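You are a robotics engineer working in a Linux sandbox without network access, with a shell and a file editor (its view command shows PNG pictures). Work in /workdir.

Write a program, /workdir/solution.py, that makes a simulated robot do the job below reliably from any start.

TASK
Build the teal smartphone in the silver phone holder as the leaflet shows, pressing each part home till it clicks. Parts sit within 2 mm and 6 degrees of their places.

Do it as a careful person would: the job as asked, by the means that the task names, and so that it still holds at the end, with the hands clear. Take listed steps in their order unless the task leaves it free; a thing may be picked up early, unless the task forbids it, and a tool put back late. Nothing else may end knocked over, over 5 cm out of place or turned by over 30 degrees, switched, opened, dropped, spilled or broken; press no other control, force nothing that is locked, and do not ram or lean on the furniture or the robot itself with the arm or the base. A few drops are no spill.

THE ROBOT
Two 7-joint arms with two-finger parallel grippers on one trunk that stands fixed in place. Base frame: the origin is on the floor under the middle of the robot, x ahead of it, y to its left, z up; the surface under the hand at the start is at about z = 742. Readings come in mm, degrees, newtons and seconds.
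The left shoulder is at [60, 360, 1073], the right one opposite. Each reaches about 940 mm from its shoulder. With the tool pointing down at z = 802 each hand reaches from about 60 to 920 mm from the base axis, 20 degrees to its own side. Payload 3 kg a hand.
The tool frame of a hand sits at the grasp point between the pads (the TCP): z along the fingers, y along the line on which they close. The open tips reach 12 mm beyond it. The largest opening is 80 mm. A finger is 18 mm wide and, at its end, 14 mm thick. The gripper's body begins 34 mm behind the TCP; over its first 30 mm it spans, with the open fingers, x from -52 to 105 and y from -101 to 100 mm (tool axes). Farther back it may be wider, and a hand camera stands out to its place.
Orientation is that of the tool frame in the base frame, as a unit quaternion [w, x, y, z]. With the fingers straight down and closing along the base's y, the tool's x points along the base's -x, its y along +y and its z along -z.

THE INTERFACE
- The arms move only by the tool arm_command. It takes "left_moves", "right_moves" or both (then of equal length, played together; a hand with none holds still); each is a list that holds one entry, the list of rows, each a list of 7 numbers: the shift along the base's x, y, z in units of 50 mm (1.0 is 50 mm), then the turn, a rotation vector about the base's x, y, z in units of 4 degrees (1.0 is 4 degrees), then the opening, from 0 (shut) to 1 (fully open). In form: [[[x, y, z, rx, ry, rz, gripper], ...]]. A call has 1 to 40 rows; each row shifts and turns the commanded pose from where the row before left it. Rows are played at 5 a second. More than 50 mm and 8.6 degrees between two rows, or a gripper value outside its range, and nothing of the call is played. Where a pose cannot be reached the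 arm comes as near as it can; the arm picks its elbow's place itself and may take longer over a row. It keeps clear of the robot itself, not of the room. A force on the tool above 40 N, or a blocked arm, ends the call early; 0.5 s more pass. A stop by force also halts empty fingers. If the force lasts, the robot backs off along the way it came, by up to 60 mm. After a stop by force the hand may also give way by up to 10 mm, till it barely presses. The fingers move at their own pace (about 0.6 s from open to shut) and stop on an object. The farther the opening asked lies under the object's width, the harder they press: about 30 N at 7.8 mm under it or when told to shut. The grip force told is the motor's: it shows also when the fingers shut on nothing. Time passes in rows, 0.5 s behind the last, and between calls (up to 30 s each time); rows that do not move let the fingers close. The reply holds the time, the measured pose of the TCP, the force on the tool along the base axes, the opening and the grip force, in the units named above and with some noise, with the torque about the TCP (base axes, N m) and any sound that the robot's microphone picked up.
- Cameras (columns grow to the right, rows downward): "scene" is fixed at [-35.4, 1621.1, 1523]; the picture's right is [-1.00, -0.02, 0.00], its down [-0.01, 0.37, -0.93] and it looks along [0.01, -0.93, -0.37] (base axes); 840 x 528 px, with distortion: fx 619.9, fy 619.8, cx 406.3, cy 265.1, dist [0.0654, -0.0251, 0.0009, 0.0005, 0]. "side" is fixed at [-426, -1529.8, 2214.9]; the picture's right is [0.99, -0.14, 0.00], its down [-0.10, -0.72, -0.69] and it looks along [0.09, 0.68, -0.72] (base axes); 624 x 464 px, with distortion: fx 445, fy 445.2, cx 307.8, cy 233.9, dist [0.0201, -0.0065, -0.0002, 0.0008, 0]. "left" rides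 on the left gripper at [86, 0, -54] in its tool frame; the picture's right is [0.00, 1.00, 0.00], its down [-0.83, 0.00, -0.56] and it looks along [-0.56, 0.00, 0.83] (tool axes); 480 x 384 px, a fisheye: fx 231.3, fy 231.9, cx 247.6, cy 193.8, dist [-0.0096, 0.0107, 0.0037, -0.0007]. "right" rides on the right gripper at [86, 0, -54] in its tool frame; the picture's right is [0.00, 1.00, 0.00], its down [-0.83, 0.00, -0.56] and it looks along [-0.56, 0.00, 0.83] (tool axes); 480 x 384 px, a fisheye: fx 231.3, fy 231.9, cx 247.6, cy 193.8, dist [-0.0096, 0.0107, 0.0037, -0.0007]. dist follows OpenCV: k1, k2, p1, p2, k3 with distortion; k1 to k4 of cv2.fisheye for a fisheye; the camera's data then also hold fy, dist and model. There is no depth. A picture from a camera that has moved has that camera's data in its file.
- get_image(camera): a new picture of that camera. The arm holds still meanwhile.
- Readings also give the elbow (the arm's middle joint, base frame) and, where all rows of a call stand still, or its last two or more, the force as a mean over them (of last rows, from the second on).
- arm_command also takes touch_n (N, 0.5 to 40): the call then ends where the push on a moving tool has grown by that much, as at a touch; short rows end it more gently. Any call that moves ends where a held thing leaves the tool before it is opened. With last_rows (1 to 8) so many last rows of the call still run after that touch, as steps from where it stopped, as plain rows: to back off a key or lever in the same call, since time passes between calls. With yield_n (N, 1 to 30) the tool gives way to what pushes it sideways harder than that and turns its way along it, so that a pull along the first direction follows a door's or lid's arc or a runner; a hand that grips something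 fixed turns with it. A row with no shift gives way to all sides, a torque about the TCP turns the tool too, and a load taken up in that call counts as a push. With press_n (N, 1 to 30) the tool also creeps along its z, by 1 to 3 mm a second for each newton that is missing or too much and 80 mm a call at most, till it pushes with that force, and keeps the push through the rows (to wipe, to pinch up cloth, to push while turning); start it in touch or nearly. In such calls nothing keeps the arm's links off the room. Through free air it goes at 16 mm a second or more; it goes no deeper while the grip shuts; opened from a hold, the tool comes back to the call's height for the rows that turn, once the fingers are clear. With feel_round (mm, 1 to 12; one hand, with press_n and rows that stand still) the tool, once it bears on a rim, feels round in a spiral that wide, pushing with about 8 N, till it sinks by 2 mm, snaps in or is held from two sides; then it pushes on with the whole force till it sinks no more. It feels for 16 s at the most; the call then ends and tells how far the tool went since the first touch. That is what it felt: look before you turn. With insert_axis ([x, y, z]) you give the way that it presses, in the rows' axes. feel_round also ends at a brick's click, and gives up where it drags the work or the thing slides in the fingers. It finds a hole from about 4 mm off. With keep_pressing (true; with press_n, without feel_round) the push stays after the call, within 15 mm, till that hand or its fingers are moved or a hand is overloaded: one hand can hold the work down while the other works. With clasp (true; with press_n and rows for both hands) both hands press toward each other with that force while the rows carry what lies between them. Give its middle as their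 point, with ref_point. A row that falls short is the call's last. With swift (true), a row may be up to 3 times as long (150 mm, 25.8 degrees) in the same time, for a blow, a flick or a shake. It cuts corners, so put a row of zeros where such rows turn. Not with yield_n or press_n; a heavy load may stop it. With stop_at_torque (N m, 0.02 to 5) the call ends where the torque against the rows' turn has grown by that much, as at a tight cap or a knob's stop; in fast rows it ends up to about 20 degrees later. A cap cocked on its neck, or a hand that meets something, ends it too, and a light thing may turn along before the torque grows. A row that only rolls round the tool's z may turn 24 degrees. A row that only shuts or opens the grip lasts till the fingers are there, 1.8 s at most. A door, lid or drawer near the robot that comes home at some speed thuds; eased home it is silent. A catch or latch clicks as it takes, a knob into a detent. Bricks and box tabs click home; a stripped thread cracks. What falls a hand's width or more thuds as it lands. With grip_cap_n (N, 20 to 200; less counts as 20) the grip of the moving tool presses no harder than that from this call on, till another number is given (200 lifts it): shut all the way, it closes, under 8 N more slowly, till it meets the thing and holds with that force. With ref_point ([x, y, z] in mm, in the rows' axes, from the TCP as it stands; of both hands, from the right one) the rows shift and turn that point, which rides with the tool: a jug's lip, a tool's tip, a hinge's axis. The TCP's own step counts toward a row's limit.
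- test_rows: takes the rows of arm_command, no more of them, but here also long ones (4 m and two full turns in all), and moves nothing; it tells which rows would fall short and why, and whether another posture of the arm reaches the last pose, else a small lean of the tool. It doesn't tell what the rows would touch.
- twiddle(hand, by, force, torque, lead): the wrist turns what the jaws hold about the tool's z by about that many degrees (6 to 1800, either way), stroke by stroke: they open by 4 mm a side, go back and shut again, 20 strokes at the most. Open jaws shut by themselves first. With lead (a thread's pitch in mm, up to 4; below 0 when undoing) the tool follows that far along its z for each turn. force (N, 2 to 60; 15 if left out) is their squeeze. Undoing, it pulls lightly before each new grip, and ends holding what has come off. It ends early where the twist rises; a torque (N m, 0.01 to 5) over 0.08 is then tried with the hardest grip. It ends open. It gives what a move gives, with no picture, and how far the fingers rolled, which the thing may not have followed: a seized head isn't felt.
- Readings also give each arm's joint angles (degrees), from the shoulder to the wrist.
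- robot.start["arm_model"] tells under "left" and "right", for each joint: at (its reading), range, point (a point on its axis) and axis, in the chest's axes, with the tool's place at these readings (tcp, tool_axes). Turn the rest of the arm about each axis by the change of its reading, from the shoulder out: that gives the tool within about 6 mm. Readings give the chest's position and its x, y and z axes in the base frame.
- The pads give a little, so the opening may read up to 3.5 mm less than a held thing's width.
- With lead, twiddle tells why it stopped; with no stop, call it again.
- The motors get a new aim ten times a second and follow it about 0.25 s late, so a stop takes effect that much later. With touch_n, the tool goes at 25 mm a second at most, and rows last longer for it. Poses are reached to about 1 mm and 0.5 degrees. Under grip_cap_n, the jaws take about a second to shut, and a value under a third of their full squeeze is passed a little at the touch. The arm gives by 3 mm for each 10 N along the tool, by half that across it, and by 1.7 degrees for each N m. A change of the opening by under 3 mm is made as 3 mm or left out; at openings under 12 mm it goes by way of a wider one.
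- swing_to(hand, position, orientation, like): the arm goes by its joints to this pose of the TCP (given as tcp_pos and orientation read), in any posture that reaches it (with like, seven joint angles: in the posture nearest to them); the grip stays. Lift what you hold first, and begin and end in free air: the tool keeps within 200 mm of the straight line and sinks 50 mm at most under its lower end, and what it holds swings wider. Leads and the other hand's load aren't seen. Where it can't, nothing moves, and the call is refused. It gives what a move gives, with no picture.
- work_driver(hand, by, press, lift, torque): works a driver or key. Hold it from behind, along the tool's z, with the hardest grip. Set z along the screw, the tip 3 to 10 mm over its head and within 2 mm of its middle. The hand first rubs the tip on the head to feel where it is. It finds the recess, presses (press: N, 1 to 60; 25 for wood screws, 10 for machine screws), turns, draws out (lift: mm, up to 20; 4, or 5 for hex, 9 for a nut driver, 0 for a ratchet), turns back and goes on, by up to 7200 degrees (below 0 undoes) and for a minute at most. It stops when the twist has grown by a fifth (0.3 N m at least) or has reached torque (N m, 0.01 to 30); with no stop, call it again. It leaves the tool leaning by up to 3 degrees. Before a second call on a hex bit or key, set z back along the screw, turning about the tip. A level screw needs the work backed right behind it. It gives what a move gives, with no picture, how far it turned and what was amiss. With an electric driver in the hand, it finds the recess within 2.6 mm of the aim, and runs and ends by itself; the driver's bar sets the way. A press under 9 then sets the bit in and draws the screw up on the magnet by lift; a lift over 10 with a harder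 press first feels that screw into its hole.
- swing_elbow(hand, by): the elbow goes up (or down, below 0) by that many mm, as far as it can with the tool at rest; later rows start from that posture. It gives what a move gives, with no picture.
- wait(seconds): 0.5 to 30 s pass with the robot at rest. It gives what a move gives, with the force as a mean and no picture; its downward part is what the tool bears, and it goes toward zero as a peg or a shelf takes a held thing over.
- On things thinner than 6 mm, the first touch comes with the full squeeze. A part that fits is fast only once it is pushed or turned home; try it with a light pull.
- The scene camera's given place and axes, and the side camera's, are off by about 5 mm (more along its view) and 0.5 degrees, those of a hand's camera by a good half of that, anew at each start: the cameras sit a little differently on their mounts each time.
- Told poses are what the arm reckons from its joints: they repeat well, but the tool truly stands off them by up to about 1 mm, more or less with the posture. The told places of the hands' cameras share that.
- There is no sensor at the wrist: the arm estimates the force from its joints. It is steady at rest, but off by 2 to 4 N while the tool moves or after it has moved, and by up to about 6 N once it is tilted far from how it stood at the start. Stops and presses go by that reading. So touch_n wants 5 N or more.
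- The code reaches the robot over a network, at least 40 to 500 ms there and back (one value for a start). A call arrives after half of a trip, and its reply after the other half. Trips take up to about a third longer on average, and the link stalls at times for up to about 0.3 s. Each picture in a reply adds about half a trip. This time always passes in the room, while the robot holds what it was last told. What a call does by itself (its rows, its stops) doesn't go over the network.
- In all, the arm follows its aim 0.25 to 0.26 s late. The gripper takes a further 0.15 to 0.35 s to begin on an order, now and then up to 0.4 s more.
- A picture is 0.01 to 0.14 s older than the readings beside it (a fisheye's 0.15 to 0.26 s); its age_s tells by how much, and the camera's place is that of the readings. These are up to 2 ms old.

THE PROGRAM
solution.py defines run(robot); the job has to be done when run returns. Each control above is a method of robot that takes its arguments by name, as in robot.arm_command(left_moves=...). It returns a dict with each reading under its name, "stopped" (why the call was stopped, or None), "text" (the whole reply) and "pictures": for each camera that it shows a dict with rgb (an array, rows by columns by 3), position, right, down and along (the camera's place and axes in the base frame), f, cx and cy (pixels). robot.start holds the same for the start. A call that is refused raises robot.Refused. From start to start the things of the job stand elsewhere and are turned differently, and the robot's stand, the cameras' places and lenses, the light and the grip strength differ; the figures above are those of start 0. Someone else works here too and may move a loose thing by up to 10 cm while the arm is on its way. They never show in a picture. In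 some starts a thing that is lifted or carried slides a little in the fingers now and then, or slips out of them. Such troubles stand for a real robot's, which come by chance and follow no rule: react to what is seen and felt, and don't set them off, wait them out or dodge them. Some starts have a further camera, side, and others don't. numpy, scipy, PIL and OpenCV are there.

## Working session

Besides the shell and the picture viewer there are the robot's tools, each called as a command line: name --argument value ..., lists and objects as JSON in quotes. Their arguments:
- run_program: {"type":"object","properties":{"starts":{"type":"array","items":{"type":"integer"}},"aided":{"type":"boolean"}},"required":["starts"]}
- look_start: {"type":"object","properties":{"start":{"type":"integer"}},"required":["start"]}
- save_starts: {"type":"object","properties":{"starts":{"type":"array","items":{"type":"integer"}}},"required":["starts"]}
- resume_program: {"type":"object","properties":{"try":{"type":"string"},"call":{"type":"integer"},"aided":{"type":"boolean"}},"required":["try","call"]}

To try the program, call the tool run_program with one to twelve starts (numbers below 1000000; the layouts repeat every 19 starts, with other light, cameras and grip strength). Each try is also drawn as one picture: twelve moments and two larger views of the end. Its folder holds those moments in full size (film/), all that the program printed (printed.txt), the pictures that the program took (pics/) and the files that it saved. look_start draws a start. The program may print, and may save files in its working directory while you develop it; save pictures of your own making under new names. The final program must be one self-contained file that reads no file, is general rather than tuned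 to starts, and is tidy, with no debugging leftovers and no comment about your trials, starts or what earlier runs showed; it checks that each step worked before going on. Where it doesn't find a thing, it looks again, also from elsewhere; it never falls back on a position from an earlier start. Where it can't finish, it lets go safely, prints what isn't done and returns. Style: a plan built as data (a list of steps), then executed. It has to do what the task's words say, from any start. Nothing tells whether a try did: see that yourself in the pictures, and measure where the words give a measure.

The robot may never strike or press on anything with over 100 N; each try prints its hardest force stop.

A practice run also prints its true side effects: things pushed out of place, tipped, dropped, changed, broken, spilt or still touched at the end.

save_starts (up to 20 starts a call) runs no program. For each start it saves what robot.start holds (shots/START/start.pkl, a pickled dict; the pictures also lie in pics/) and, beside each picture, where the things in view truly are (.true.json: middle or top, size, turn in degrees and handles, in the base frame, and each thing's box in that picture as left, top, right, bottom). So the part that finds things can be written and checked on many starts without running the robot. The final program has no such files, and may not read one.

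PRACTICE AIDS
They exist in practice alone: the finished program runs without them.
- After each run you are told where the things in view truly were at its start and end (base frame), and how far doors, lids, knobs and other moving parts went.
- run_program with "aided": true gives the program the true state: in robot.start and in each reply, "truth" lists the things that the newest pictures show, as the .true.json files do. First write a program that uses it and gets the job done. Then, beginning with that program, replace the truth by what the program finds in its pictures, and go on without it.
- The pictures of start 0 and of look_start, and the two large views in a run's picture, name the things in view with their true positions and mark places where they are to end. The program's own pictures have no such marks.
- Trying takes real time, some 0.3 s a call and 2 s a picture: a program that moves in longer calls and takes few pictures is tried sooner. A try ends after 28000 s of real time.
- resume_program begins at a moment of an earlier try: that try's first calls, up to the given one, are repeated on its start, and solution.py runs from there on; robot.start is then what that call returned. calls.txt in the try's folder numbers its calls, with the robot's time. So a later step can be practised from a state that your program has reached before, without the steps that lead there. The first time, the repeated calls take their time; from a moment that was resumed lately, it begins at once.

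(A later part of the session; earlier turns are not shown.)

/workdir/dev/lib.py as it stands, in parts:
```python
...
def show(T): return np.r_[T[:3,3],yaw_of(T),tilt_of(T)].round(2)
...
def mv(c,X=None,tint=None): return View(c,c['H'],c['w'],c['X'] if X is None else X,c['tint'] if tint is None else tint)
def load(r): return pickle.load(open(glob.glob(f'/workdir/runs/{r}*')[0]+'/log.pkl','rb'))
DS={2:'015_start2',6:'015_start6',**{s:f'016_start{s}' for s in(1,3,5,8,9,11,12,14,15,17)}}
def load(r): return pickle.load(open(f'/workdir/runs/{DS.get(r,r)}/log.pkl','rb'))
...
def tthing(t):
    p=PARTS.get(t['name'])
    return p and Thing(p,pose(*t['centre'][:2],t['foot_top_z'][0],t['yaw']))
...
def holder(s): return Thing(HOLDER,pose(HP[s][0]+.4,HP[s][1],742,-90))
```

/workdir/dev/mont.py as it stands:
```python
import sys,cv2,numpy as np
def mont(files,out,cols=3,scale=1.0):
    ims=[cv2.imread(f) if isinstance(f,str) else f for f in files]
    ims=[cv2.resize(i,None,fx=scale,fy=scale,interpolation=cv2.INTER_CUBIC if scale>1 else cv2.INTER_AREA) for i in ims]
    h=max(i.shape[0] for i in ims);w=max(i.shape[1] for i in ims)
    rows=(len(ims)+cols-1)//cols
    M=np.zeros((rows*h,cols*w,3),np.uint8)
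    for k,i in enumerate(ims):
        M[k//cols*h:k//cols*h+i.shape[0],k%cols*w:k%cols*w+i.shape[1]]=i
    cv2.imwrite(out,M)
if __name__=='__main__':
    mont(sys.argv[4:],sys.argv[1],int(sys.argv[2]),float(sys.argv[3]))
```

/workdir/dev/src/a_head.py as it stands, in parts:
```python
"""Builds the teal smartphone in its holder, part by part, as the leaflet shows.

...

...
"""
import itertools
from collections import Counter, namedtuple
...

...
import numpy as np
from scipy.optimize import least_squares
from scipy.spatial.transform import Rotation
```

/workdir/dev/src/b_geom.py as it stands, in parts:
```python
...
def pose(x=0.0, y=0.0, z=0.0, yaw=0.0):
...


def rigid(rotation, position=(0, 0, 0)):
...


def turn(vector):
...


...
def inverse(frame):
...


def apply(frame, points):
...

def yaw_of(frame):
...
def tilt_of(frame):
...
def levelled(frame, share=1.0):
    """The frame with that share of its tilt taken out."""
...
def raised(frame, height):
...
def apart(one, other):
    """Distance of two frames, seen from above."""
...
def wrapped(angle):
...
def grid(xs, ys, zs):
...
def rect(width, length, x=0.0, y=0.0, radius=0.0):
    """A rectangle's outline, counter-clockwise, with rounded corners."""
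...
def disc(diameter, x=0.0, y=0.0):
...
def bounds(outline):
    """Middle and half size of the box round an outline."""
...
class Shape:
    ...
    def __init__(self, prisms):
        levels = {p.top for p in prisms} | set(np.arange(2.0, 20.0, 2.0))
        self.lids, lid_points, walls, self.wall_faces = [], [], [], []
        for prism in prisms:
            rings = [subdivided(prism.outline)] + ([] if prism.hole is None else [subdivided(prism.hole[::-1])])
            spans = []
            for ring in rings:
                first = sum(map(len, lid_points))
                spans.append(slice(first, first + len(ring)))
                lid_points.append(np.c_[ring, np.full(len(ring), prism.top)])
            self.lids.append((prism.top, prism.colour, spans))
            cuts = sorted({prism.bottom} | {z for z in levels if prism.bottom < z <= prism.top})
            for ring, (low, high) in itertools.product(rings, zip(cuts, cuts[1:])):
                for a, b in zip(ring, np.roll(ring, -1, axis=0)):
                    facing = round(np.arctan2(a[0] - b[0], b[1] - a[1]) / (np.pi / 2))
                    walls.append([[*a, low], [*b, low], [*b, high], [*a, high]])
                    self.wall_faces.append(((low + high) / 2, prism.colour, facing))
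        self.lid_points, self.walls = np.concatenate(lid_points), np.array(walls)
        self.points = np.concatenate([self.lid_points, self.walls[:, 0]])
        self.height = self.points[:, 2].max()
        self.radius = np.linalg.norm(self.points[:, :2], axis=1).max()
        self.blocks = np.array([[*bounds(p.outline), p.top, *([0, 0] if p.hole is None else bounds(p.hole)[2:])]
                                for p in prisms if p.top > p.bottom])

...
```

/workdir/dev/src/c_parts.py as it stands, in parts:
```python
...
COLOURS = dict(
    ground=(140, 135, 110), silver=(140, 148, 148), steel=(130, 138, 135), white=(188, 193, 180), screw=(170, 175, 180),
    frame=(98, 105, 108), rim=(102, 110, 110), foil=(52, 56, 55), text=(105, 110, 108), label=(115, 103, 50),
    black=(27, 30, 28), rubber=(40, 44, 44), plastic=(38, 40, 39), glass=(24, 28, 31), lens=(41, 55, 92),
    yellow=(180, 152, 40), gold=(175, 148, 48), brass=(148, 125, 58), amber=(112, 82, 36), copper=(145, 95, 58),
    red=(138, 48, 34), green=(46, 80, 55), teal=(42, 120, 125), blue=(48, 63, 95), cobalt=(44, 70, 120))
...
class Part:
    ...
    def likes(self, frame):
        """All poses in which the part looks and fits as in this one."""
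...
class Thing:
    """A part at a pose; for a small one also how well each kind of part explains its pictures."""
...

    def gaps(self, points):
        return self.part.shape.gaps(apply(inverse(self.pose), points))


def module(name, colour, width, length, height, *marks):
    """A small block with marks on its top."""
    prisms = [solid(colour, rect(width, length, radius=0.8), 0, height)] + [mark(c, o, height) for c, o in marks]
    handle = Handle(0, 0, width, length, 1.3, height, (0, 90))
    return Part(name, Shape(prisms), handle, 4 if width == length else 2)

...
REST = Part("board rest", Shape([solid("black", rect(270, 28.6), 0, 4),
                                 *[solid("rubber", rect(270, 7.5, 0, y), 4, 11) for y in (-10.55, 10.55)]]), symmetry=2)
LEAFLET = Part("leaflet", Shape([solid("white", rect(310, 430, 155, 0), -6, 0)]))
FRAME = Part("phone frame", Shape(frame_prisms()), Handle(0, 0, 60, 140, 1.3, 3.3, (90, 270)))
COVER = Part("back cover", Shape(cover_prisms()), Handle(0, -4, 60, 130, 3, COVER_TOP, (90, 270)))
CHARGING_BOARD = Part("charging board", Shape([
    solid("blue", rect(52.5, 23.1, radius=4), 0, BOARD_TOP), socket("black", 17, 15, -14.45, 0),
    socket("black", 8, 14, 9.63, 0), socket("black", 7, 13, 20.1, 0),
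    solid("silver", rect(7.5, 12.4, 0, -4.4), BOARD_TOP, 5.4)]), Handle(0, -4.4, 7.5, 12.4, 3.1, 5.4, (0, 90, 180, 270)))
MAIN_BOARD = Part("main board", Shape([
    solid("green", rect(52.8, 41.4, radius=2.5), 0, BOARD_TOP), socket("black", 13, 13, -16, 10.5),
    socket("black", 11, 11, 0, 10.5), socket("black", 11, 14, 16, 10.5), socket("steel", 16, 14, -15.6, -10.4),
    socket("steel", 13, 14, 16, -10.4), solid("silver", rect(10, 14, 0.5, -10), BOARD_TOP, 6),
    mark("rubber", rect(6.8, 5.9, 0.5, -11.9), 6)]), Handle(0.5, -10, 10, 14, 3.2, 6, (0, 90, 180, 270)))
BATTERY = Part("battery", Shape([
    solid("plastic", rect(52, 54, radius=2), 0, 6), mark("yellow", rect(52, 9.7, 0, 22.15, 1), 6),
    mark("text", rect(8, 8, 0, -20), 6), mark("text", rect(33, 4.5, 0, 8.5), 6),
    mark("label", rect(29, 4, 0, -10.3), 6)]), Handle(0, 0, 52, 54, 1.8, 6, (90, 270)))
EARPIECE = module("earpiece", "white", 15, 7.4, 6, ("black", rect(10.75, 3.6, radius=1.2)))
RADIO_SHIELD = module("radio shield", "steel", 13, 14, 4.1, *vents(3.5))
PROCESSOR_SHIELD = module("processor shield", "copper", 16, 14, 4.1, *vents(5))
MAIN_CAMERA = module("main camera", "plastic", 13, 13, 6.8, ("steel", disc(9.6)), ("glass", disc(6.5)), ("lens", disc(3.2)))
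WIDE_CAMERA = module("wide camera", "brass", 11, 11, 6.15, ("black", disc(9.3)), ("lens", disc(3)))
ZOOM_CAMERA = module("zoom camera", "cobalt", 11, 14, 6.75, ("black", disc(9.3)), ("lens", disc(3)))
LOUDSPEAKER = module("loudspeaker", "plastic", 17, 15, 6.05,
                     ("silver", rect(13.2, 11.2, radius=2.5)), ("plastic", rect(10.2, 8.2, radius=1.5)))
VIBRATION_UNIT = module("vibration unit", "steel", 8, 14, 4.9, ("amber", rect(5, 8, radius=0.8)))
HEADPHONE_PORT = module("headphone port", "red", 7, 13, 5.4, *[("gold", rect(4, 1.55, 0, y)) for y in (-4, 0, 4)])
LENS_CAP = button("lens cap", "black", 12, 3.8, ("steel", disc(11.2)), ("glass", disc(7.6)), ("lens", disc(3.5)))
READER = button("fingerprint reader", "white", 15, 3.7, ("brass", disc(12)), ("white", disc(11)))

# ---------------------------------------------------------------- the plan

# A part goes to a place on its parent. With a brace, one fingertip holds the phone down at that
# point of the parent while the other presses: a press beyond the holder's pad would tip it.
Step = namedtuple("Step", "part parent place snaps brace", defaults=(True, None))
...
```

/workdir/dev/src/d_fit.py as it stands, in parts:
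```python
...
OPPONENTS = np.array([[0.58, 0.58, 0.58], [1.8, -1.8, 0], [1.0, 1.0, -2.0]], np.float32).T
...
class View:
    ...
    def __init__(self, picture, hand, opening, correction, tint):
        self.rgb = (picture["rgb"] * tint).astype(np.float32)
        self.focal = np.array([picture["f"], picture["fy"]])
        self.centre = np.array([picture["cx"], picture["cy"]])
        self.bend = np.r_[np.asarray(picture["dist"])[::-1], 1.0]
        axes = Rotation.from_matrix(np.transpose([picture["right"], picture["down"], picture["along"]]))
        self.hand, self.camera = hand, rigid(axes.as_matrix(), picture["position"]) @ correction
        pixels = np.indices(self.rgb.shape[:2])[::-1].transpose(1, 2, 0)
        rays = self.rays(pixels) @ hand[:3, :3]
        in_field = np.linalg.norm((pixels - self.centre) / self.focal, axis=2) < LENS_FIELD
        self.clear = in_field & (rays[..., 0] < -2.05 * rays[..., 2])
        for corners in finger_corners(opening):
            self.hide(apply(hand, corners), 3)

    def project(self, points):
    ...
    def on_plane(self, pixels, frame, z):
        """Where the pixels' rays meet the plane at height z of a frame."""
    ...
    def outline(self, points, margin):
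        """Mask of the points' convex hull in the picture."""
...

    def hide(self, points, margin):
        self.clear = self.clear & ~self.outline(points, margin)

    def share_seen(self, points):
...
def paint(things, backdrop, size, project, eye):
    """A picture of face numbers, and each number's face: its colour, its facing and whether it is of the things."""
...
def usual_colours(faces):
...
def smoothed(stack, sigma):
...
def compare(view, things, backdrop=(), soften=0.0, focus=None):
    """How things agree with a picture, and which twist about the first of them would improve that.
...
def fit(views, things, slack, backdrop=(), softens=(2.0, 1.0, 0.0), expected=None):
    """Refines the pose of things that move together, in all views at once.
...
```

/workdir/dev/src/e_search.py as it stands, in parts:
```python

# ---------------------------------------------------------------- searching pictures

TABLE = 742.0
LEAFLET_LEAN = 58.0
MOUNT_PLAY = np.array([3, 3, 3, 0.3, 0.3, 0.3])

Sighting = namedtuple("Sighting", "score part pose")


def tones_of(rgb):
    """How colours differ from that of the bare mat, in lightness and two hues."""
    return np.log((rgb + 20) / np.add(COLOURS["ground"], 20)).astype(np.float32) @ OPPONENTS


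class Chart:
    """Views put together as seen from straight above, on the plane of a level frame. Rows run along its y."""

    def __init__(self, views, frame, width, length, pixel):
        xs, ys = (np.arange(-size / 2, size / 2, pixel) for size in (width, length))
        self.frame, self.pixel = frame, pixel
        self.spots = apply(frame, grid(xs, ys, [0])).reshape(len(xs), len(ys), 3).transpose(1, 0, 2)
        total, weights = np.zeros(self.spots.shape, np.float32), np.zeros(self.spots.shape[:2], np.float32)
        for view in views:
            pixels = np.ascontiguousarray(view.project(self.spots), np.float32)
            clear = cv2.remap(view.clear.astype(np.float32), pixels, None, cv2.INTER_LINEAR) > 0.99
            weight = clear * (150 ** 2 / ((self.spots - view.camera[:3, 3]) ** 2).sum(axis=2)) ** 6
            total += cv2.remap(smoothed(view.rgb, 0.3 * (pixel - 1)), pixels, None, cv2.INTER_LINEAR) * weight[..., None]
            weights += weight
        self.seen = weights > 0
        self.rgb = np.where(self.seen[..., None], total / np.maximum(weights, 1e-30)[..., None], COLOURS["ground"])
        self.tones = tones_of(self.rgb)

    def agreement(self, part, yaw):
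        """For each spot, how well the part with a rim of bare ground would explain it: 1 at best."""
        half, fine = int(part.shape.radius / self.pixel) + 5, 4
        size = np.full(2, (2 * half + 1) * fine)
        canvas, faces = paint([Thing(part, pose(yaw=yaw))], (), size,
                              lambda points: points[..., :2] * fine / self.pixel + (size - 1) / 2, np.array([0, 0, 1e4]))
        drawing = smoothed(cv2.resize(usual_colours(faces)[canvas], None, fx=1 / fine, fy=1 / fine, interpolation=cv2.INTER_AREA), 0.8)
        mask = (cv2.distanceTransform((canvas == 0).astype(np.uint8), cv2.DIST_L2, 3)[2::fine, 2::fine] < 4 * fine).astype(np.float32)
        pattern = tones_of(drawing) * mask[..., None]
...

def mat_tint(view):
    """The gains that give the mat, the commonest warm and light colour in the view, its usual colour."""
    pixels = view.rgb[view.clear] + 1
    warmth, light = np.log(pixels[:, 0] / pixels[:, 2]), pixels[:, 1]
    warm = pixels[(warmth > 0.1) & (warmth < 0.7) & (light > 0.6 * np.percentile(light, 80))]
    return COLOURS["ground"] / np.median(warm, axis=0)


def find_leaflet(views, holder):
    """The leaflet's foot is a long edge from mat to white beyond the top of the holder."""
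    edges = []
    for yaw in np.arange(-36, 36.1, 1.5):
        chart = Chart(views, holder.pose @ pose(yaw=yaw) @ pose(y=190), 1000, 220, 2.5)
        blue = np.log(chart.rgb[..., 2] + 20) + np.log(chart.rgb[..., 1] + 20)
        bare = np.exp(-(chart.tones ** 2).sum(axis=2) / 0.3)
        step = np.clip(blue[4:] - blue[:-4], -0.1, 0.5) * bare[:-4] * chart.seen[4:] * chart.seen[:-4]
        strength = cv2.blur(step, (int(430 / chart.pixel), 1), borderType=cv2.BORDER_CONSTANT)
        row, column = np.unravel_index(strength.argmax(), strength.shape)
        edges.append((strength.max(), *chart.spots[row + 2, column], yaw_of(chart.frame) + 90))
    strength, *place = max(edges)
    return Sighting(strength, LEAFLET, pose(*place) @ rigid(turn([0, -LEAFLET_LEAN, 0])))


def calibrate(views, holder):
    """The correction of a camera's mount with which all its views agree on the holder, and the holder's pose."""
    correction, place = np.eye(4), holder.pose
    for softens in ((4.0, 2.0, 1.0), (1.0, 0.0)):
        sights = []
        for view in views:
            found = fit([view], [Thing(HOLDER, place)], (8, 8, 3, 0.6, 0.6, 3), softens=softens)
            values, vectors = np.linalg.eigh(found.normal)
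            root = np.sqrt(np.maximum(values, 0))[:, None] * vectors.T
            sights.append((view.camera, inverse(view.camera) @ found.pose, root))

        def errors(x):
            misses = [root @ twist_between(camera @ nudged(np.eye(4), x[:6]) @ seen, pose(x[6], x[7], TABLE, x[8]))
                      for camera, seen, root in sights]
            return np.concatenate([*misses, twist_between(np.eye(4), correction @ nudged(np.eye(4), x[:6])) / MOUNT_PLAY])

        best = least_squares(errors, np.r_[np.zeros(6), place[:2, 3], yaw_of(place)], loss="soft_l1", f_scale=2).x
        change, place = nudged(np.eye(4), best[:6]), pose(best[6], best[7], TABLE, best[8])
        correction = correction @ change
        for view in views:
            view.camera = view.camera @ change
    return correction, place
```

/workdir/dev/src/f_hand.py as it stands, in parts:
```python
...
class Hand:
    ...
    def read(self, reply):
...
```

View /workdir/v/a.png

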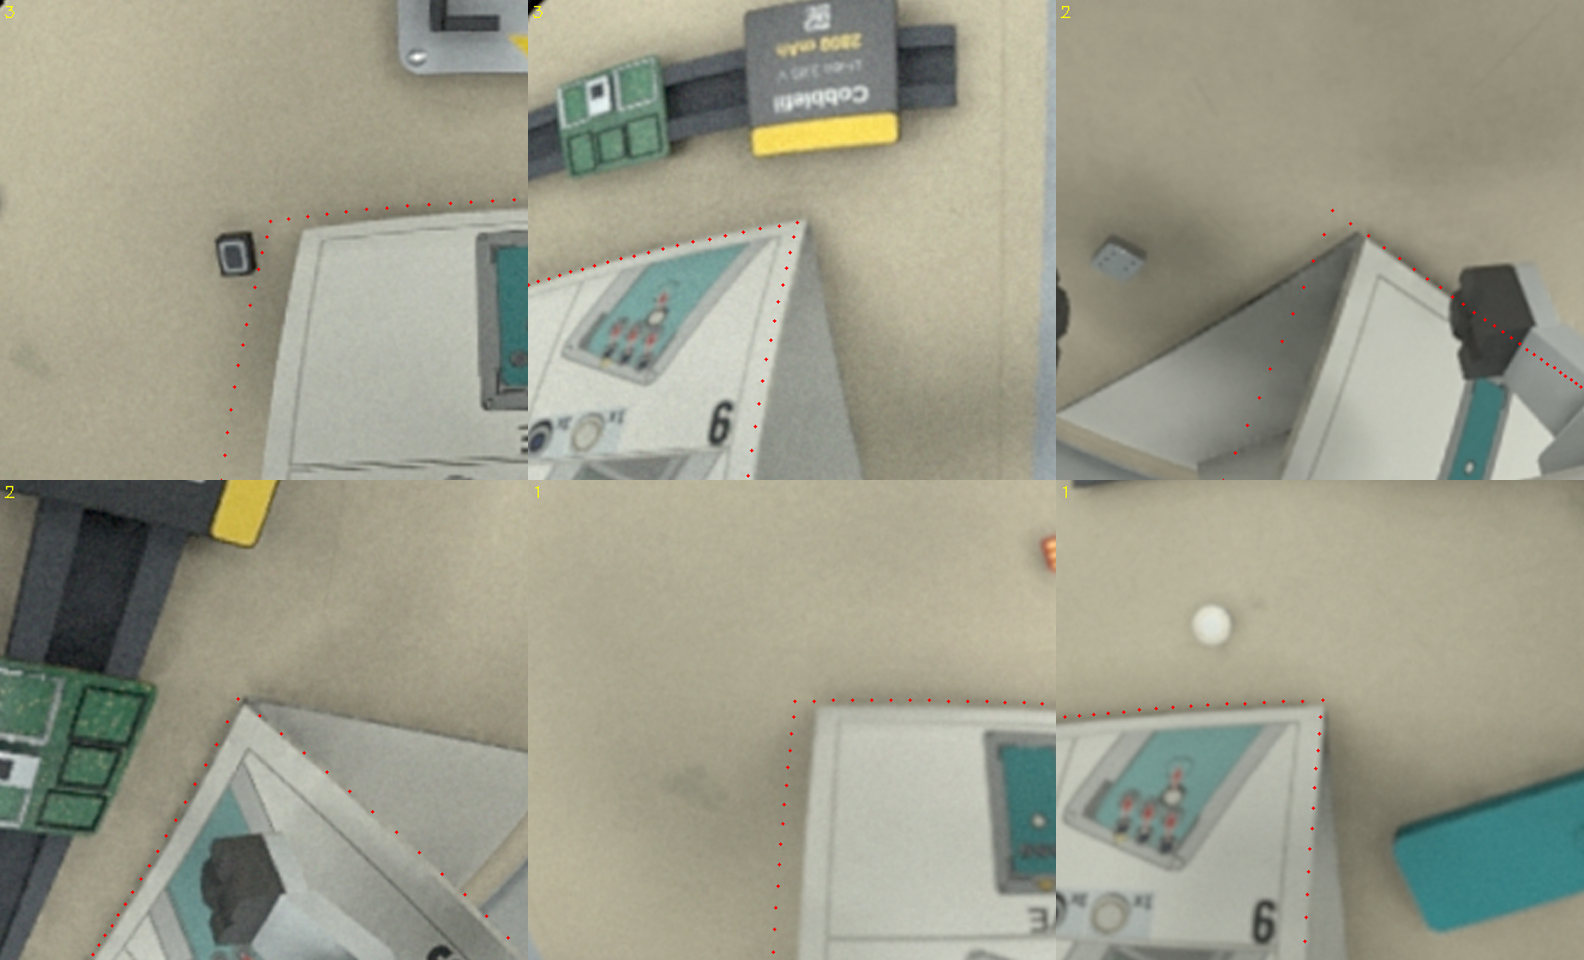

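```bash
cd /workdir/dev && python - <<'E'
s=open('src/c_parts.py').read()
s=s.replace('rect(310, 430, 155, 0), -6, 0)','rect(310, 420, 155, 0), -3, 0)')
s=s.replace('''

# ---------------------------------------------------------------- the plan
''','''
LARGE_PARTS = (COVER, FRAME, REST, MAIN_BOARD, BATTERY, CHARGING_BOARD)
SMALL_PARTS = (EARPIECE, RADIO_SHIELD, PROCESSOR_SHIELD, MAIN_CAMERA, WIDE_CAMERA, ZOOM_CAMERA, LOUDSPEAKER,
               VIBRATION_UNIT, HEADPHONE_PORT, LENS_CAP, READER)


# ---------------------------------------------------------------- the plan
''')
s=s.replace('''        return self.part.shape.gaps(apply(inverse(self.pose), points))
''','''        return self.part.shape.gaps(apply(inverse(self.pose), points))

    def tops(self, points):
        """How high it stands under each point."""
        local = apply(inverse(self.pose), points)
        local[:, 2] = self.part.shape.tops(local)
        return np.where(local[:, 2] > 0, apply(self.pose, local)[:, 2], 0)
''')
open('src/c_parts.py','w').write(s)

s=open('src/b_geom.py').read()
a=s.index('    def gaps(self, points):')
s=s[:a]+'''    def sideways(self, points):
        """How far each point, in the shape's own axes, lies beside each of its blocks."""
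        offset = np.abs(points[:, None, :2] - self.blocks[:, :2])
        in_hole = np.where(self.blocks[:, 5] > 0, (self.blocks[:, 5:] - offset).min(axis=2), -np.inf)
        return np.maximum((offset - self.blocks[:, 2:4]).max(axis=2), in_hole)

    def tops(self, points):
        return np.where(self.sideways(points) < 0, self.blocks[:, 4], 0).max(axis=1)

    def gaps(self, points):
        """How far the points stay from the shape. Room above it counts double."""
        return np.maximum(self.sideways(points), 2 * (points[:, None, 2] - self.blocks[:, 4])).min(axis=1)
'''
s=s.replace('''        self.blocks = np.array([[*bounds''','''        half = bounds(self.points[:, :2])[2:] - 1
        self.underside = grid(*(np.linspace(-h, h, int(h / 1.5) + 2) for h in half), [0])
        self.blocks = np.array([[*bounds''')
open('src/b_geom.py','w').write(s)

s=open('src/d_fit.py').read()
s=s.replace('''    def hide(self, points, margin):
        self.clear = self.clear & ~self.outline(points, margin)
''','''    def without(self, things, margin):
        """The same view with the pixels that show those things ruled out."""
        canvas, _ = paint(things, (), np.array(self.clear.shape[::-1]), self.project, self.camera[:3, 3])
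        view = copy.copy(self)
        view.clear = self.clear & (cv2.dilate(canvas, np.ones((2 * margin + 1,) * 2)) == 0)
        return view
''').replace('''            self.hide(apply(hand, corners), 3)''','''            self.clear &= ~self.outline(apply(hand, corners), 3)''')
open('src/d_fit.py','w').write(s)
s=open('src/a_head.py').read().replace('import itertools','import copy\nimport itertools').replace('import least_squares','import least_squares, linprog')
open('src/a_head.py','w').write(s)

s=open('src/e_search.py').read()
cal=s[s.index('def calibrate'):]; tint=s[s.index('def mat_tint'):s.index('def find_leaflet')]
open('src/e_search.py','w').write('''

# ---------------------------------------------------------------- searching pictures

TABLE = 742.0
LEAFLET_LEAN = 58.0
MOUNT_PLAY = np.array([3, 3, 3, 0.3, 0.3, 0.3])
FIXED = 0.01

Sighting = namedtuple("Sighting", "merit pose")


def tones_of(rgb):
    """How colours differ from that of the bare mat, in lightness and two hues."""
    return np.log((rgb + 20) / np.add(COLOURS["ground"], 20)).astype(np.float32) @ OPPONENTS


class Chart:
    """Views put together as seen from straight above, on the plane of a level frame. Rows run along its y."""

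    def __init__(self, views, frame, width, length, pixel):
        xs, ys = (np.arange(-size / 2, size / 2, pixel) for size in (width, length))
        self.frame, self.pixel = frame, pixel
        self.spots = apply(frame, grid(xs, ys, [0])).reshape(len(xs), len(ys), 3).transpose(1, 0, 2)
        total, weights = np.zeros(self.spots.shape, np.float32), np.zeros(self.spots.shape[:2], np.float32)
        for view in views:
            pixels = np.ascontiguousarray(view.project(self.spots), np.float32)
            clear = cv2.remap(view.clear.astype(np.float32), pixels, None, cv2.INTER_LINEAR) > 0.99
            weight = clear * (150 ** 2 / ((self.spots - view.camera[:3, 3]) ** 2).sum(axis=2)) ** 6
            total += cv2.remap(smoothed(view.rgb, 0.3 * (pixel - 1)), pixels, None, cv2.INTER_LINEAR) * weight[..., None]
            weights += weight
        self.seen = weights > 0
        self.tones = tones_of(total / np.maximum(weights, 1e-30)[..., None]) * self.seen[..., None]

    def drawing(self, things, origin, size):
        """The tones that things would have on a piece of the chart, and where they cover it."""
        fine, axes = 3, self.frame[:3, :2]
        canvas, faces = paint(things, (), np.multiply(size, fine), lambda points: ((points - origin) @ axes / self.pixel + 0.5) * fine - 0.5,
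                              origin + (0, 0, 1e6))
        rgb = cv2.resize(usual_colours(faces)[canvas], tuple(size), interpolation=cv2.INTER_AREA)
        return tones_of(smoothed(rgb, 0.8)), (canvas[1::fine, 1::fine] > 0).astype(np.float32)

    def peaks(self, values, least):
        """Rows and columns of the values' local peaks, the highest first."""
        spacing = 2 * int(10 / self.pixel) + 1
        found = np.argwhere((values == cv2.dilate(values, np.ones((spacing, spacing)))) & (values > least) & self.seen)
        return sorted(map(tuple, found), key=lambda peak: -values[peak])

    def sightings(self, part, known):
        """The poses in which the part explains the chart better than the known things alone, the best first."""
        unexplained = ((self.tones - self.drawing(known, self.spots[0, 0], self.seen.shape[::-1])[0]) ** 2).sum(axis=2)
        power, half = (self.tones ** 2).sum(axis=2), int(part.shape.radius / self.pixel) + 5
        corner = -half * self.pixel * self.frame[:3, :2].sum(axis=1)
        yaws, scores = np.arange(0, 360 / part.symmetry, 6), []
        for yaw in yaws:
            pattern, mask = self.drawing([Thing(part, pose(yaw=yaw))], corner, (2 * half + 1,) * 2)
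            pattern *= mask[..., None]
            before = cv2.filter2D(unexplained, -1, mask)
            after = (cv2.filter2D(power, -1, mask) + (pattern ** 2).sum()
                     - 2 * sum(cv2.filter2D(self.tones[..., c], -1, pattern[..., c]) for c in range(3)))
            around = cv2.filter2D(unexplained, -1, cv2.dilate(mask, np.ones((7, 7))) - mask)
            scores.append((before - after) / (before + after + around))
        best, which = np.max(scores, axis=0), np.argmax(scores, axis=0)
        return [Sighting(best[peak], pose(*self.spots[peak], yaws[which[peak]])) for peak in self.peaks(best, 0.05)]

    def specks(self):
        """Spots where something small stands out from its surroundings."""
        coded = np.clip(self.tones * 40 + 128, 0, 255).astype(np.uint8)
        contrast = (coded.astype(np.float32) - cv2.medianBlur(coded, 2 * int(22 / self.pixel) + 1)) / 40
        strength = smoothed(np.minimum(np.linalg.norm(contrast, axis=2), 0.6) * self.seen, 4 / self.pixel)
        return [self.spots[peak] for peak in self.peaks(strength, SPECK_STRENGTH)]

    def mat(self):
        """The outline of the largest stretch in the mat's colour."""
        tones = smoothed(self.tones, 1.5)
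        bare = self.seen & (np.abs(tones[..., 1:]) < 0.15).all(axis=2) & (tones[..., 0] > -0.9)
        bare = cv2.morphologyEx(bare.astype(np.uint8), cv2.MORPH_OPEN, np.ones((5, 5)))
        labels = cv2.connectedComponents(bare)[1]
        return cv2.convexHull(self.spots[labels == np.bincount(labels[labels > 0]).argmax(), :2].astype(np.float32))


def best_views(views, thing, count=2):
    """The nearest views that show most of a thing."""
    points = thing.points()[::4]
    ranked = sorted(((view.share_seen(points) ** 2 / np.linalg.norm(view.camera[:3, 3] - thing.pose[:3, 3]), index)
                     for index, view in enumerate(views)), reverse=True)
    return [views[index] for worth, index in ranked[:count] if worth > 0.5 * ranked[0][0]]


def resting(part, frame, supports):
    """The pose in which the part comes to lie when it is lowered from a level frame onto the things and the table."""
    local = part.shape.underside
    tops = np.max([np.full(len(local), TABLE), *(thing.tops(apply(frame, local)) for thing in supports)], axis=0)
    slopes = (-0.7, 0.7)
    z, along_x, along_y = linprog([1, 0, 0], -np.c_[np.ones(len(local)), local[:, :2]], -tops, bounds=[(TABLE, None), slopes, slopes]).x
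    return pose(*frame[:2, 3], z, yaw_of(frame)) @ rigid(turn(np.degrees(np.arctan([along_y, -along_x, 0]))))


def lying_pose(views, part, sighted, known):
    """Fits a part sighted at some level, both as lying on the table and as lying on the things there."""
    views = best_views(views, Thing(part, sighted))
    if not views:
        return Sighting(0.0, sighted)
    pixel, middle = views[0].project(sighted[:3, 3]), 0.7 * part.shape.height
    starts = [pose(*views[0].on_plane(pixel, np.eye(4), TABLE + middle)[:2], TABLE, yaw_of(sighted))]
    level = resting(part, sighted, known)[2, 3]
    if level > TABLE + 1:
        starts.append(resting(part, pose(*views[0].on_plane(pixel, np.eye(4), level + middle), yaw_of(sighted)), known))
    fits = []
    for start in starts:
        z, tilt = (FIXED, FIXED) if tilt_of(start) < 1 else (2, 4)
        fits.append(fit(views, [Thing(part, start)], (8, 8, z, tilt, tilt, 8), known, softens=(4.0, 2.0, 0.0)))
    return max((Sighting(found.score + found.likeness, found.pose) for found in fits), key=lambda s: s.merit)


def identify(views, frame, known):
    """The small thing near a level frame, with the merit and pose of each kind of part that it might be."""
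    def judged(part, frame, soften):
        matches = [match for view in views if (match := compare(view, [Thing(part, frame)], known, soften, focus))]
        return Sighting(float(np.mean([m.score + m.likeness for m in matches] or [0])), frame)

    merits, kinds = {}, SMALL_PARTS
    for _ in range(2):
        focus = apply(frame, np.r_[np.c_[disc(30), np.zeros(20)], np.c_[disc(30), np.full(20, 7)]])
        for part in kinds:
            turned = [judged(part, pose(*frame[:3, 3], yaw), 1.0) for yaw in np.arange(0, 360 / part.symmetry, 30)]
            start = max(turned, key=lambda s: s.merit).pose
            found = fit(views, [Thing(part, start)], (4, 4, FIXED, FIXED, FIXED, 20), known, softens=(1.5, 0.0))
            merits[part] = judged(part, found.pose, 0.0)
        kinds = sorted(merits, key=lambda part: -merits[part].merit)[:4]
        frame = merits[kinds[0]].pose
        if merits[kinds[0]].merit < LEAST_MERIT / 2:
            break
    return Thing(kinds[0], frame, merits)


'''+tint+'''def find_leaflet(views, holder):
    """The leaflet's foot is a long edge from mat to white beyond the top of the holder."""
    edges = []
    for yaw in np.arange(-24, 25, 2):
        chart = Chart(views, holder.pose @ pose(yaw=yaw) @ pose(y=190), 1000, 220, 2.5)
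        white = chart.tones @ np.float32([0.5, 0, -0.7])
        step = np.clip(white[4:] - white[:-4], -0.1, 0.3) * chart.seen[4:] * chart.seen[:-4]
        step *= np.exp(-(chart.tones[:-4] ** 2 @ np.float32([1, 10, 10])))
        strength = cv2.blur(step, (int(420 / chart.pixel), 1), borderType=cv2.BORDER_CONSTANT)
        row, column = np.unravel_index(strength.argmax(), strength.shape)
        edges.append((strength.max(), *chart.spots[row + 2, column], yaw_of(chart.frame) + 90))
    strength, *foot = max(edges)
    return Sighting(strength, pose(*foot) @ rigid(turn([0, -LEAFLET_LEAN, 0])))


'''+cal)
s=open('src/e_search.py').read().replace("FIXED = 0.01\n","FIXED = 0.01\nSPECK_STRENGTH = 0.12\nLEAST_MERIT = 0.9\n")
open('src/e_search.py','w').write(s)
E
cat > t11.py <<'E'
from lib import *
from multiprocessing import Pool
def job(s):
    L=load(s); A=L[0]['all']; H=holder(s); V=[mv(c) for c in L if c['tag']=='survey']; out=str(s)
    t=next(t for c in L for t in c['truth'] if t['name']=='leaflet'); TL=pose(*t['centre'][:2],742,t['yaw']+90)@pose(-96.5)
    O=[mv(c,tint=next(d['tint'] for d in L if d['hand']==c['hand'] and d['tag']=='cal')) for c in L if c['tag']=='over']
    l0=find_leaflet(O,H); l=find_leaflet(V,H); LF=Thing(LEAFLET,l.pose)
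    out+=' leaf %.2f %s %.2f %s'%(l0.merit,show(inverse(TL)@levelled(l0.pose))[[0,1,3]].round(),l.merit,show(inverse(TL)@levelled(l.pose))[[0,1,3]].round())
    t0=time.time(); V=[v.without([LF],4) for v in V]
    ch=Chart(V,pose(*H.pose[:2,3]+(30,0),751),620,1000,2.5); mat=ch.mat(); out+=' mat %s'%np.r_[mat.min((0,1))-H.pose[:2,3],mat.max((0,1))-H.pose[:2,3]].round()+'\n   '
    K=[H]; nm={'battery':'slim battery'}
    for p in LARGE_PARTS:
        n=nm.get(p.name,p.name); T=tthing(A[n]) if n in A else Thing(REST,raised(tthing(A['main board']).pose,-11))
        S=[x for x in ch.sightings(p,K) if cv2.pointPolygonTest(mat,tuple(x.pose[:2,3]),True)>-30][:3]
        R=[lying_pose(V,p,x.pose,K) for x in S]; k=int(np.argmax([r.merit for r in R])); x=R[k]; K.append(Thing(p,x.pose))
        dy=min(abs(wrapped(yaw_of(q)-yaw_of(x.pose))) for q in p.likes(T.pose))
        out+=' |%s#%d %.2f/%.2f %.2f/%.2f d%.0f y%.0f z%.0f t%.0f'%(p.name.split()[-1][:4],k,S[k].merit,max([0]+[y.merit for y in S if y is not S[k]]),x.merit,max([0]+[r.merit for r in R if apart(r.pose,x.pose)>8]),apart(x.pose,T.pose),dy,x.pose[2,3]-742,tilt_of(x.pose))
    pickle.dump(([(t.part.name,t.pose) for t in K],LF.pose,mat),open(f'/tmp/known{s}.pkl','wb'))
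    return out+' %.0fs'%(time.time()-t0)
with Pool(2) as p: print('\n'.join(p.map(job,DS)))
E
time python t11.py
```

```text
2 leaf 0.26 [ 5. -2. -1.] 0.22 [ 5. -3.  1.] mat [-195. -412.  338.  422.]
    |cove#0 0.55/0.00 1.62/0.00 d1 y0 z-0 t0 |fram#0 0.73/0.39 1.63/0.71 d2 y0 z-0 t0 |rest#0 0.61/0.50 0.37/0.07 d1 y0 z0 t0 |boar#0 0.44/0.38 1.40/0.00 d1 y0 z11 t0 |batt#0 0.49/0.13 1.51/0.42 d2 y0 z11 t0 |boar#0 0.82/0.32 1.68/0.19 d1 y0 z0 t0 18s
6 leaf 0.26 [ 0. -5.  0.] 0.24 [ 0. -2.  0.] mat [-198. -415.  338.  420.]
    |cove#0 0.69/0.00 1.67/0.00 d1 y0 z-0 t0 |fram#0 0.77/0.51 1.64/0.81 d1 y1 z-0 t0 |rest#0 0.58/0.25 0.36/0.09 d0 y1 z-0 t0 |boar#0 0.77/0.40 1.38/0.45 d1 y1 z11 t0 |batt#0 0.56/0.19 1.43/0.12 d1 y1 z11 t0 |boar#0 0.68/0.44 1.70/0.73 d1 y0 z8 t1 17s
1 leaf 0.21 [ 0. -5.  0.] 0.25 [ 0. -2.  0.] mat [-195. -415.  338.  420.]
    |cove#0 0.76/0.58 1.60/0.54 d1 y0 z0 t0 |fram#0 0.78/0.45 1.58/0.61 d1 y0 z-0 t0 |rest#0 0.59/0.27 0.30/0.00 d2 y0 z-0 t0 |boar#0 0.44/0.42 1.27/0.00 d2 y0 z11 t0 |batt#0 0.45/0.25 1.39/0.16 d2 y0 z11 t0 |boar#0 0.64/0.24 1.47/0.00 d2 y0 z-0 t0 17s
3 leaf 0.27 [ 3. -0.  0.] 0.25 [ 0. -5.  0.] mat [-195. -418.  338.  418.]
    |cove#0 0.38/0.00 1.41/0.00 d1 y0 z0 t0 |fram#0 0.75/0.38 1.50/0.69 d1 y0 z-0 t0 |rest#0 0.54/0.18 0.44/0.28 d2 y0 z0 t0 |boar#0 0.52/0.37 1.40/0.00 d2 y0 z11 t0 |batt#0 0.51/0.00 1.52/0.00 d1 y0 z11 t0 |boar#0 0.74/0.20 1.57/0.00 d1 y0 z-0 t0 16s
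5 leaf 0.22 [  2. -10.  -0.] 0.21 [-1.  0. -0.] mat [-195. -412.  338.  420.]
    |cove#0 0.75/0.53 1.51/0.62 d2 y0 z-0 t0 |fram#0 0.54/0.44 1.32/0.00 d1 y0 z-0 t0 |rest#0 0.62/0.28 0.39/0.00 d1 y1 z-0 t0 |boar#0 0.47/0.41 0.23/0.00 d6 y90 z11 t0 |batt#0 0.36/0.23 1.41/0.00 d1 y0 z11 t0 |boar#0 0.28/0.24 1.44/0.00 d1 y0 z3 t3 16s
8 leaf 0.28 [-1. -2.  0.] 0.22 [1. 1. 0.] mat [-198. -420.  338.  415.]
    |cove#0 0.38/0.00 1.54/0.00 d1 y0 z-0 t0 |fram#0 0.50/0.34 1.39/0.00 d2 y0 z-0 t0 |rest#0 0.57/0.24 0.51/0.00 d2 y1 z0 t0 |boar#0 0.55/0.35 1.34/0.00 d2 y1 z11 t0 |batt#0 0.58/0.06 1.41/0.00 d2 y1 z11 t0 |boar#0 0.74/0.18 1.60/0.00 d0 y0 z0 t0 13s
9 leaf 0.28 [ 5. -2. -0.] 0.25 [ 5.  0. -0.] mat [-195. -415.  338.  415.]
    |cove#0 0.52/0.00 1.36/0.00 d1 y0 z0 t0 |fram#0 0.51/0.33 1.40/0.08 d1 y1 z0 t0 |rest#0 0.58/0.07 0.46/0.03 d0 y0 z-0 t0 |boar#0 0.48/0.38 1.50/0.00 d0 y0 z11 t0 |batt#0 0.46/0.14 1.56/0.00 d1 y0 z11 t0 |boar#0 0.69/0.26 1.65/1.60 d1 y0 z10 t0 17s
11 leaf 0.23 [-1. -0.  0.] 0.24 [4. 2. 0.] mat [-195. -420.  338.  418.]
    |cove#0 0.68/0.00 1.47/0.00 d1 y0 z0 t0 |fram#0 0.74/0.40 1.31/0.53 d1 y0 z0 t0 |rest#1 0.30/0.60 0.52/0.41 d133 y1 z-0 t0 |boar#0 0.47/0.47 1.21/0.10 d2 y0 z10 t1 |batt#0 0.51/0.43 0.58/0.00 d14 y1 z0 t0 |boar#0 0.76/0.32 1.45/0.36 d1 y0 z-0 t0 15s
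12 leaf 0.29 [ 3. -4.  0.] 0.22 [ 0. -2.  0.] mat [-200. -420.  338.  418.]
    |cove#0 0.65/0.00 1.34/0.00 d1 y0 z-0 t0 |fram#0 0.52/0.33 1.08/0.00 d2 y1 z0 t0 |rest#0 0.61/0.28 0.51/0.06 d1 y1 z-0 t0 |boar#0 0.68/0.40 0.97/0.00 d1 y1 z11 t0 |batt#0 0.54/0.12 0.90/0.00 d2 y1 z11 t0 |boar#0 0.89/0.27 1.15/0.00 d1 y1 z4 t14 14s
14 leaf 0.27 [3. 2. 0.] 0.26 [0. 2. 0.] mat [-195. -420.  338.  418.]
    |cove#0 0.55/0.00 1.54/0.00 d0 y0 z-0 t0 |fram#0 0.77/0.42 1.64/0.61 d3 y0 z0 t0 |rest#0 0.46/0.23 0.55/0.00 d1 y0 z-0 t0 |boar#0 0.54/0.43 1.37/0.00 d2 y0 z11 t0 |batt#0 0.57/0.25 1.34/0.00 d2 y0 z11 t0 |boar#0 0.81/0.26 1.44/0.00 d1 y1 z5 t29 14s
15 leaf 0.28 [ 1. -4.  1.] 0.26 [ 5. -4. -1.] mat [-195. -420.  338.  418.]
    |cove#0 0.35/0.00 1.21/0.00 d2 y0 z0 t0 |fram#0 0.60/0.34 1.68/0.00 d0 y1 z0 t0 |rest#0 0.60/0.36 0.31/0.03 d2 y1 z0 t0 |boar#0 0.52/0.39 0.97/0.00 d1 y1 z11 t0 |batt#0 0.54/0.15 0.99/0.20 d1 y0 z11 t0 |boar#0 0.73/0.27 1.61/0.59 d1 y1 z-1 t0 15s
17 leaf 0.21 [ 0. -1.  0.] 0.22 [ 3. -1.  0.] mat [-190.  -68.  338.  418.]
    |cove#0 0.64/0.41 1.43/0.32 d1 y1 z-0 t0 |fram#0 0.81/0.33 1.50/0.00 d1 y0 z-0 t0 |rest#0 0.63/0.30 0.27/0.00 d1 y1 z-0 t0 |boar#2 0.09/0.65 1.37/1.14 d180 y31 z-0 t0 |batt#0 0.57/0.00 1.03/0.00 d1 y1 z11 t0 |boar#0 0.64/0.17 1.45/0.13 d2 y0 z11 t2 16s
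real	1m53.311s
user	3m33.127s
sys	0m2.417s
```

```bash
cd /workdir/dev && cat > t14.py <<'E'
from lib import *
for s in (17,11,8,3):
    L=load(s)
    for h in('left','right'):
        t=np.array([mat_tint(mv(c)) for c in L if c['hand']==h][2:]); q=-np.log(t)@OPPONENTS
        print(s,h,np.percentile(q,(0,50,100),axis=0).T.round(2).tolist())
s=17;L=load(s); H=holder(s); V=[mv(c) for c in L if c['tag']=='survey']
ch=Chart(V,pose(*H.pose[:2,3]+(30,0),751),620,1000,2.5); t=smoothed(ch.tones,1.5)
mont([np.dstack([np.clip(t[...,i].T*k+128,0,255).astype(np.uint8)]*3) for i,k in enumerate((100,400,400))],'/workdir/v/a.png',3,1.3)
E
python t14.py
```

```text
17 left [[-0.33, -0.16, 0.04], [-0.02, -0.0, 0.01], [-0.03, -0.01, 0.0]]
17 right [[-0.42, -0.06, 0.15], [-0.11, -0.11, -0.1], [-0.2, -0.2, -0.19]]
11 left [[-0.46, -0.21, -0.01], [-0.02, -0.01, 0.0], [-0.01, -0.0, 0.02]]
11 right [[-0.71, -0.44, 0.02], [-0.02, -0.01, 0.01], [-0.01, 0.01, 0.04]]
8 left [[-0.46, -0.15, 0.01], [0.0, 0.01, 0.03], [-0.0, 0.02, 0.05]]
8 right [[-0.49, -0.21, 0.08], [-0.01, 0.01, 0.03], [-0.01, 0.03, 0.05]]
3 left [[-1.01, -0.15, 0.21], [-0.02, 0.01, 0.45], [-0.06, 0.0, 0.12]]
3 right [[-0.64, -0.2, 0.2], [-0.01, 0.01, 0.03], [-0.0, 0.01, 0.02]]
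```

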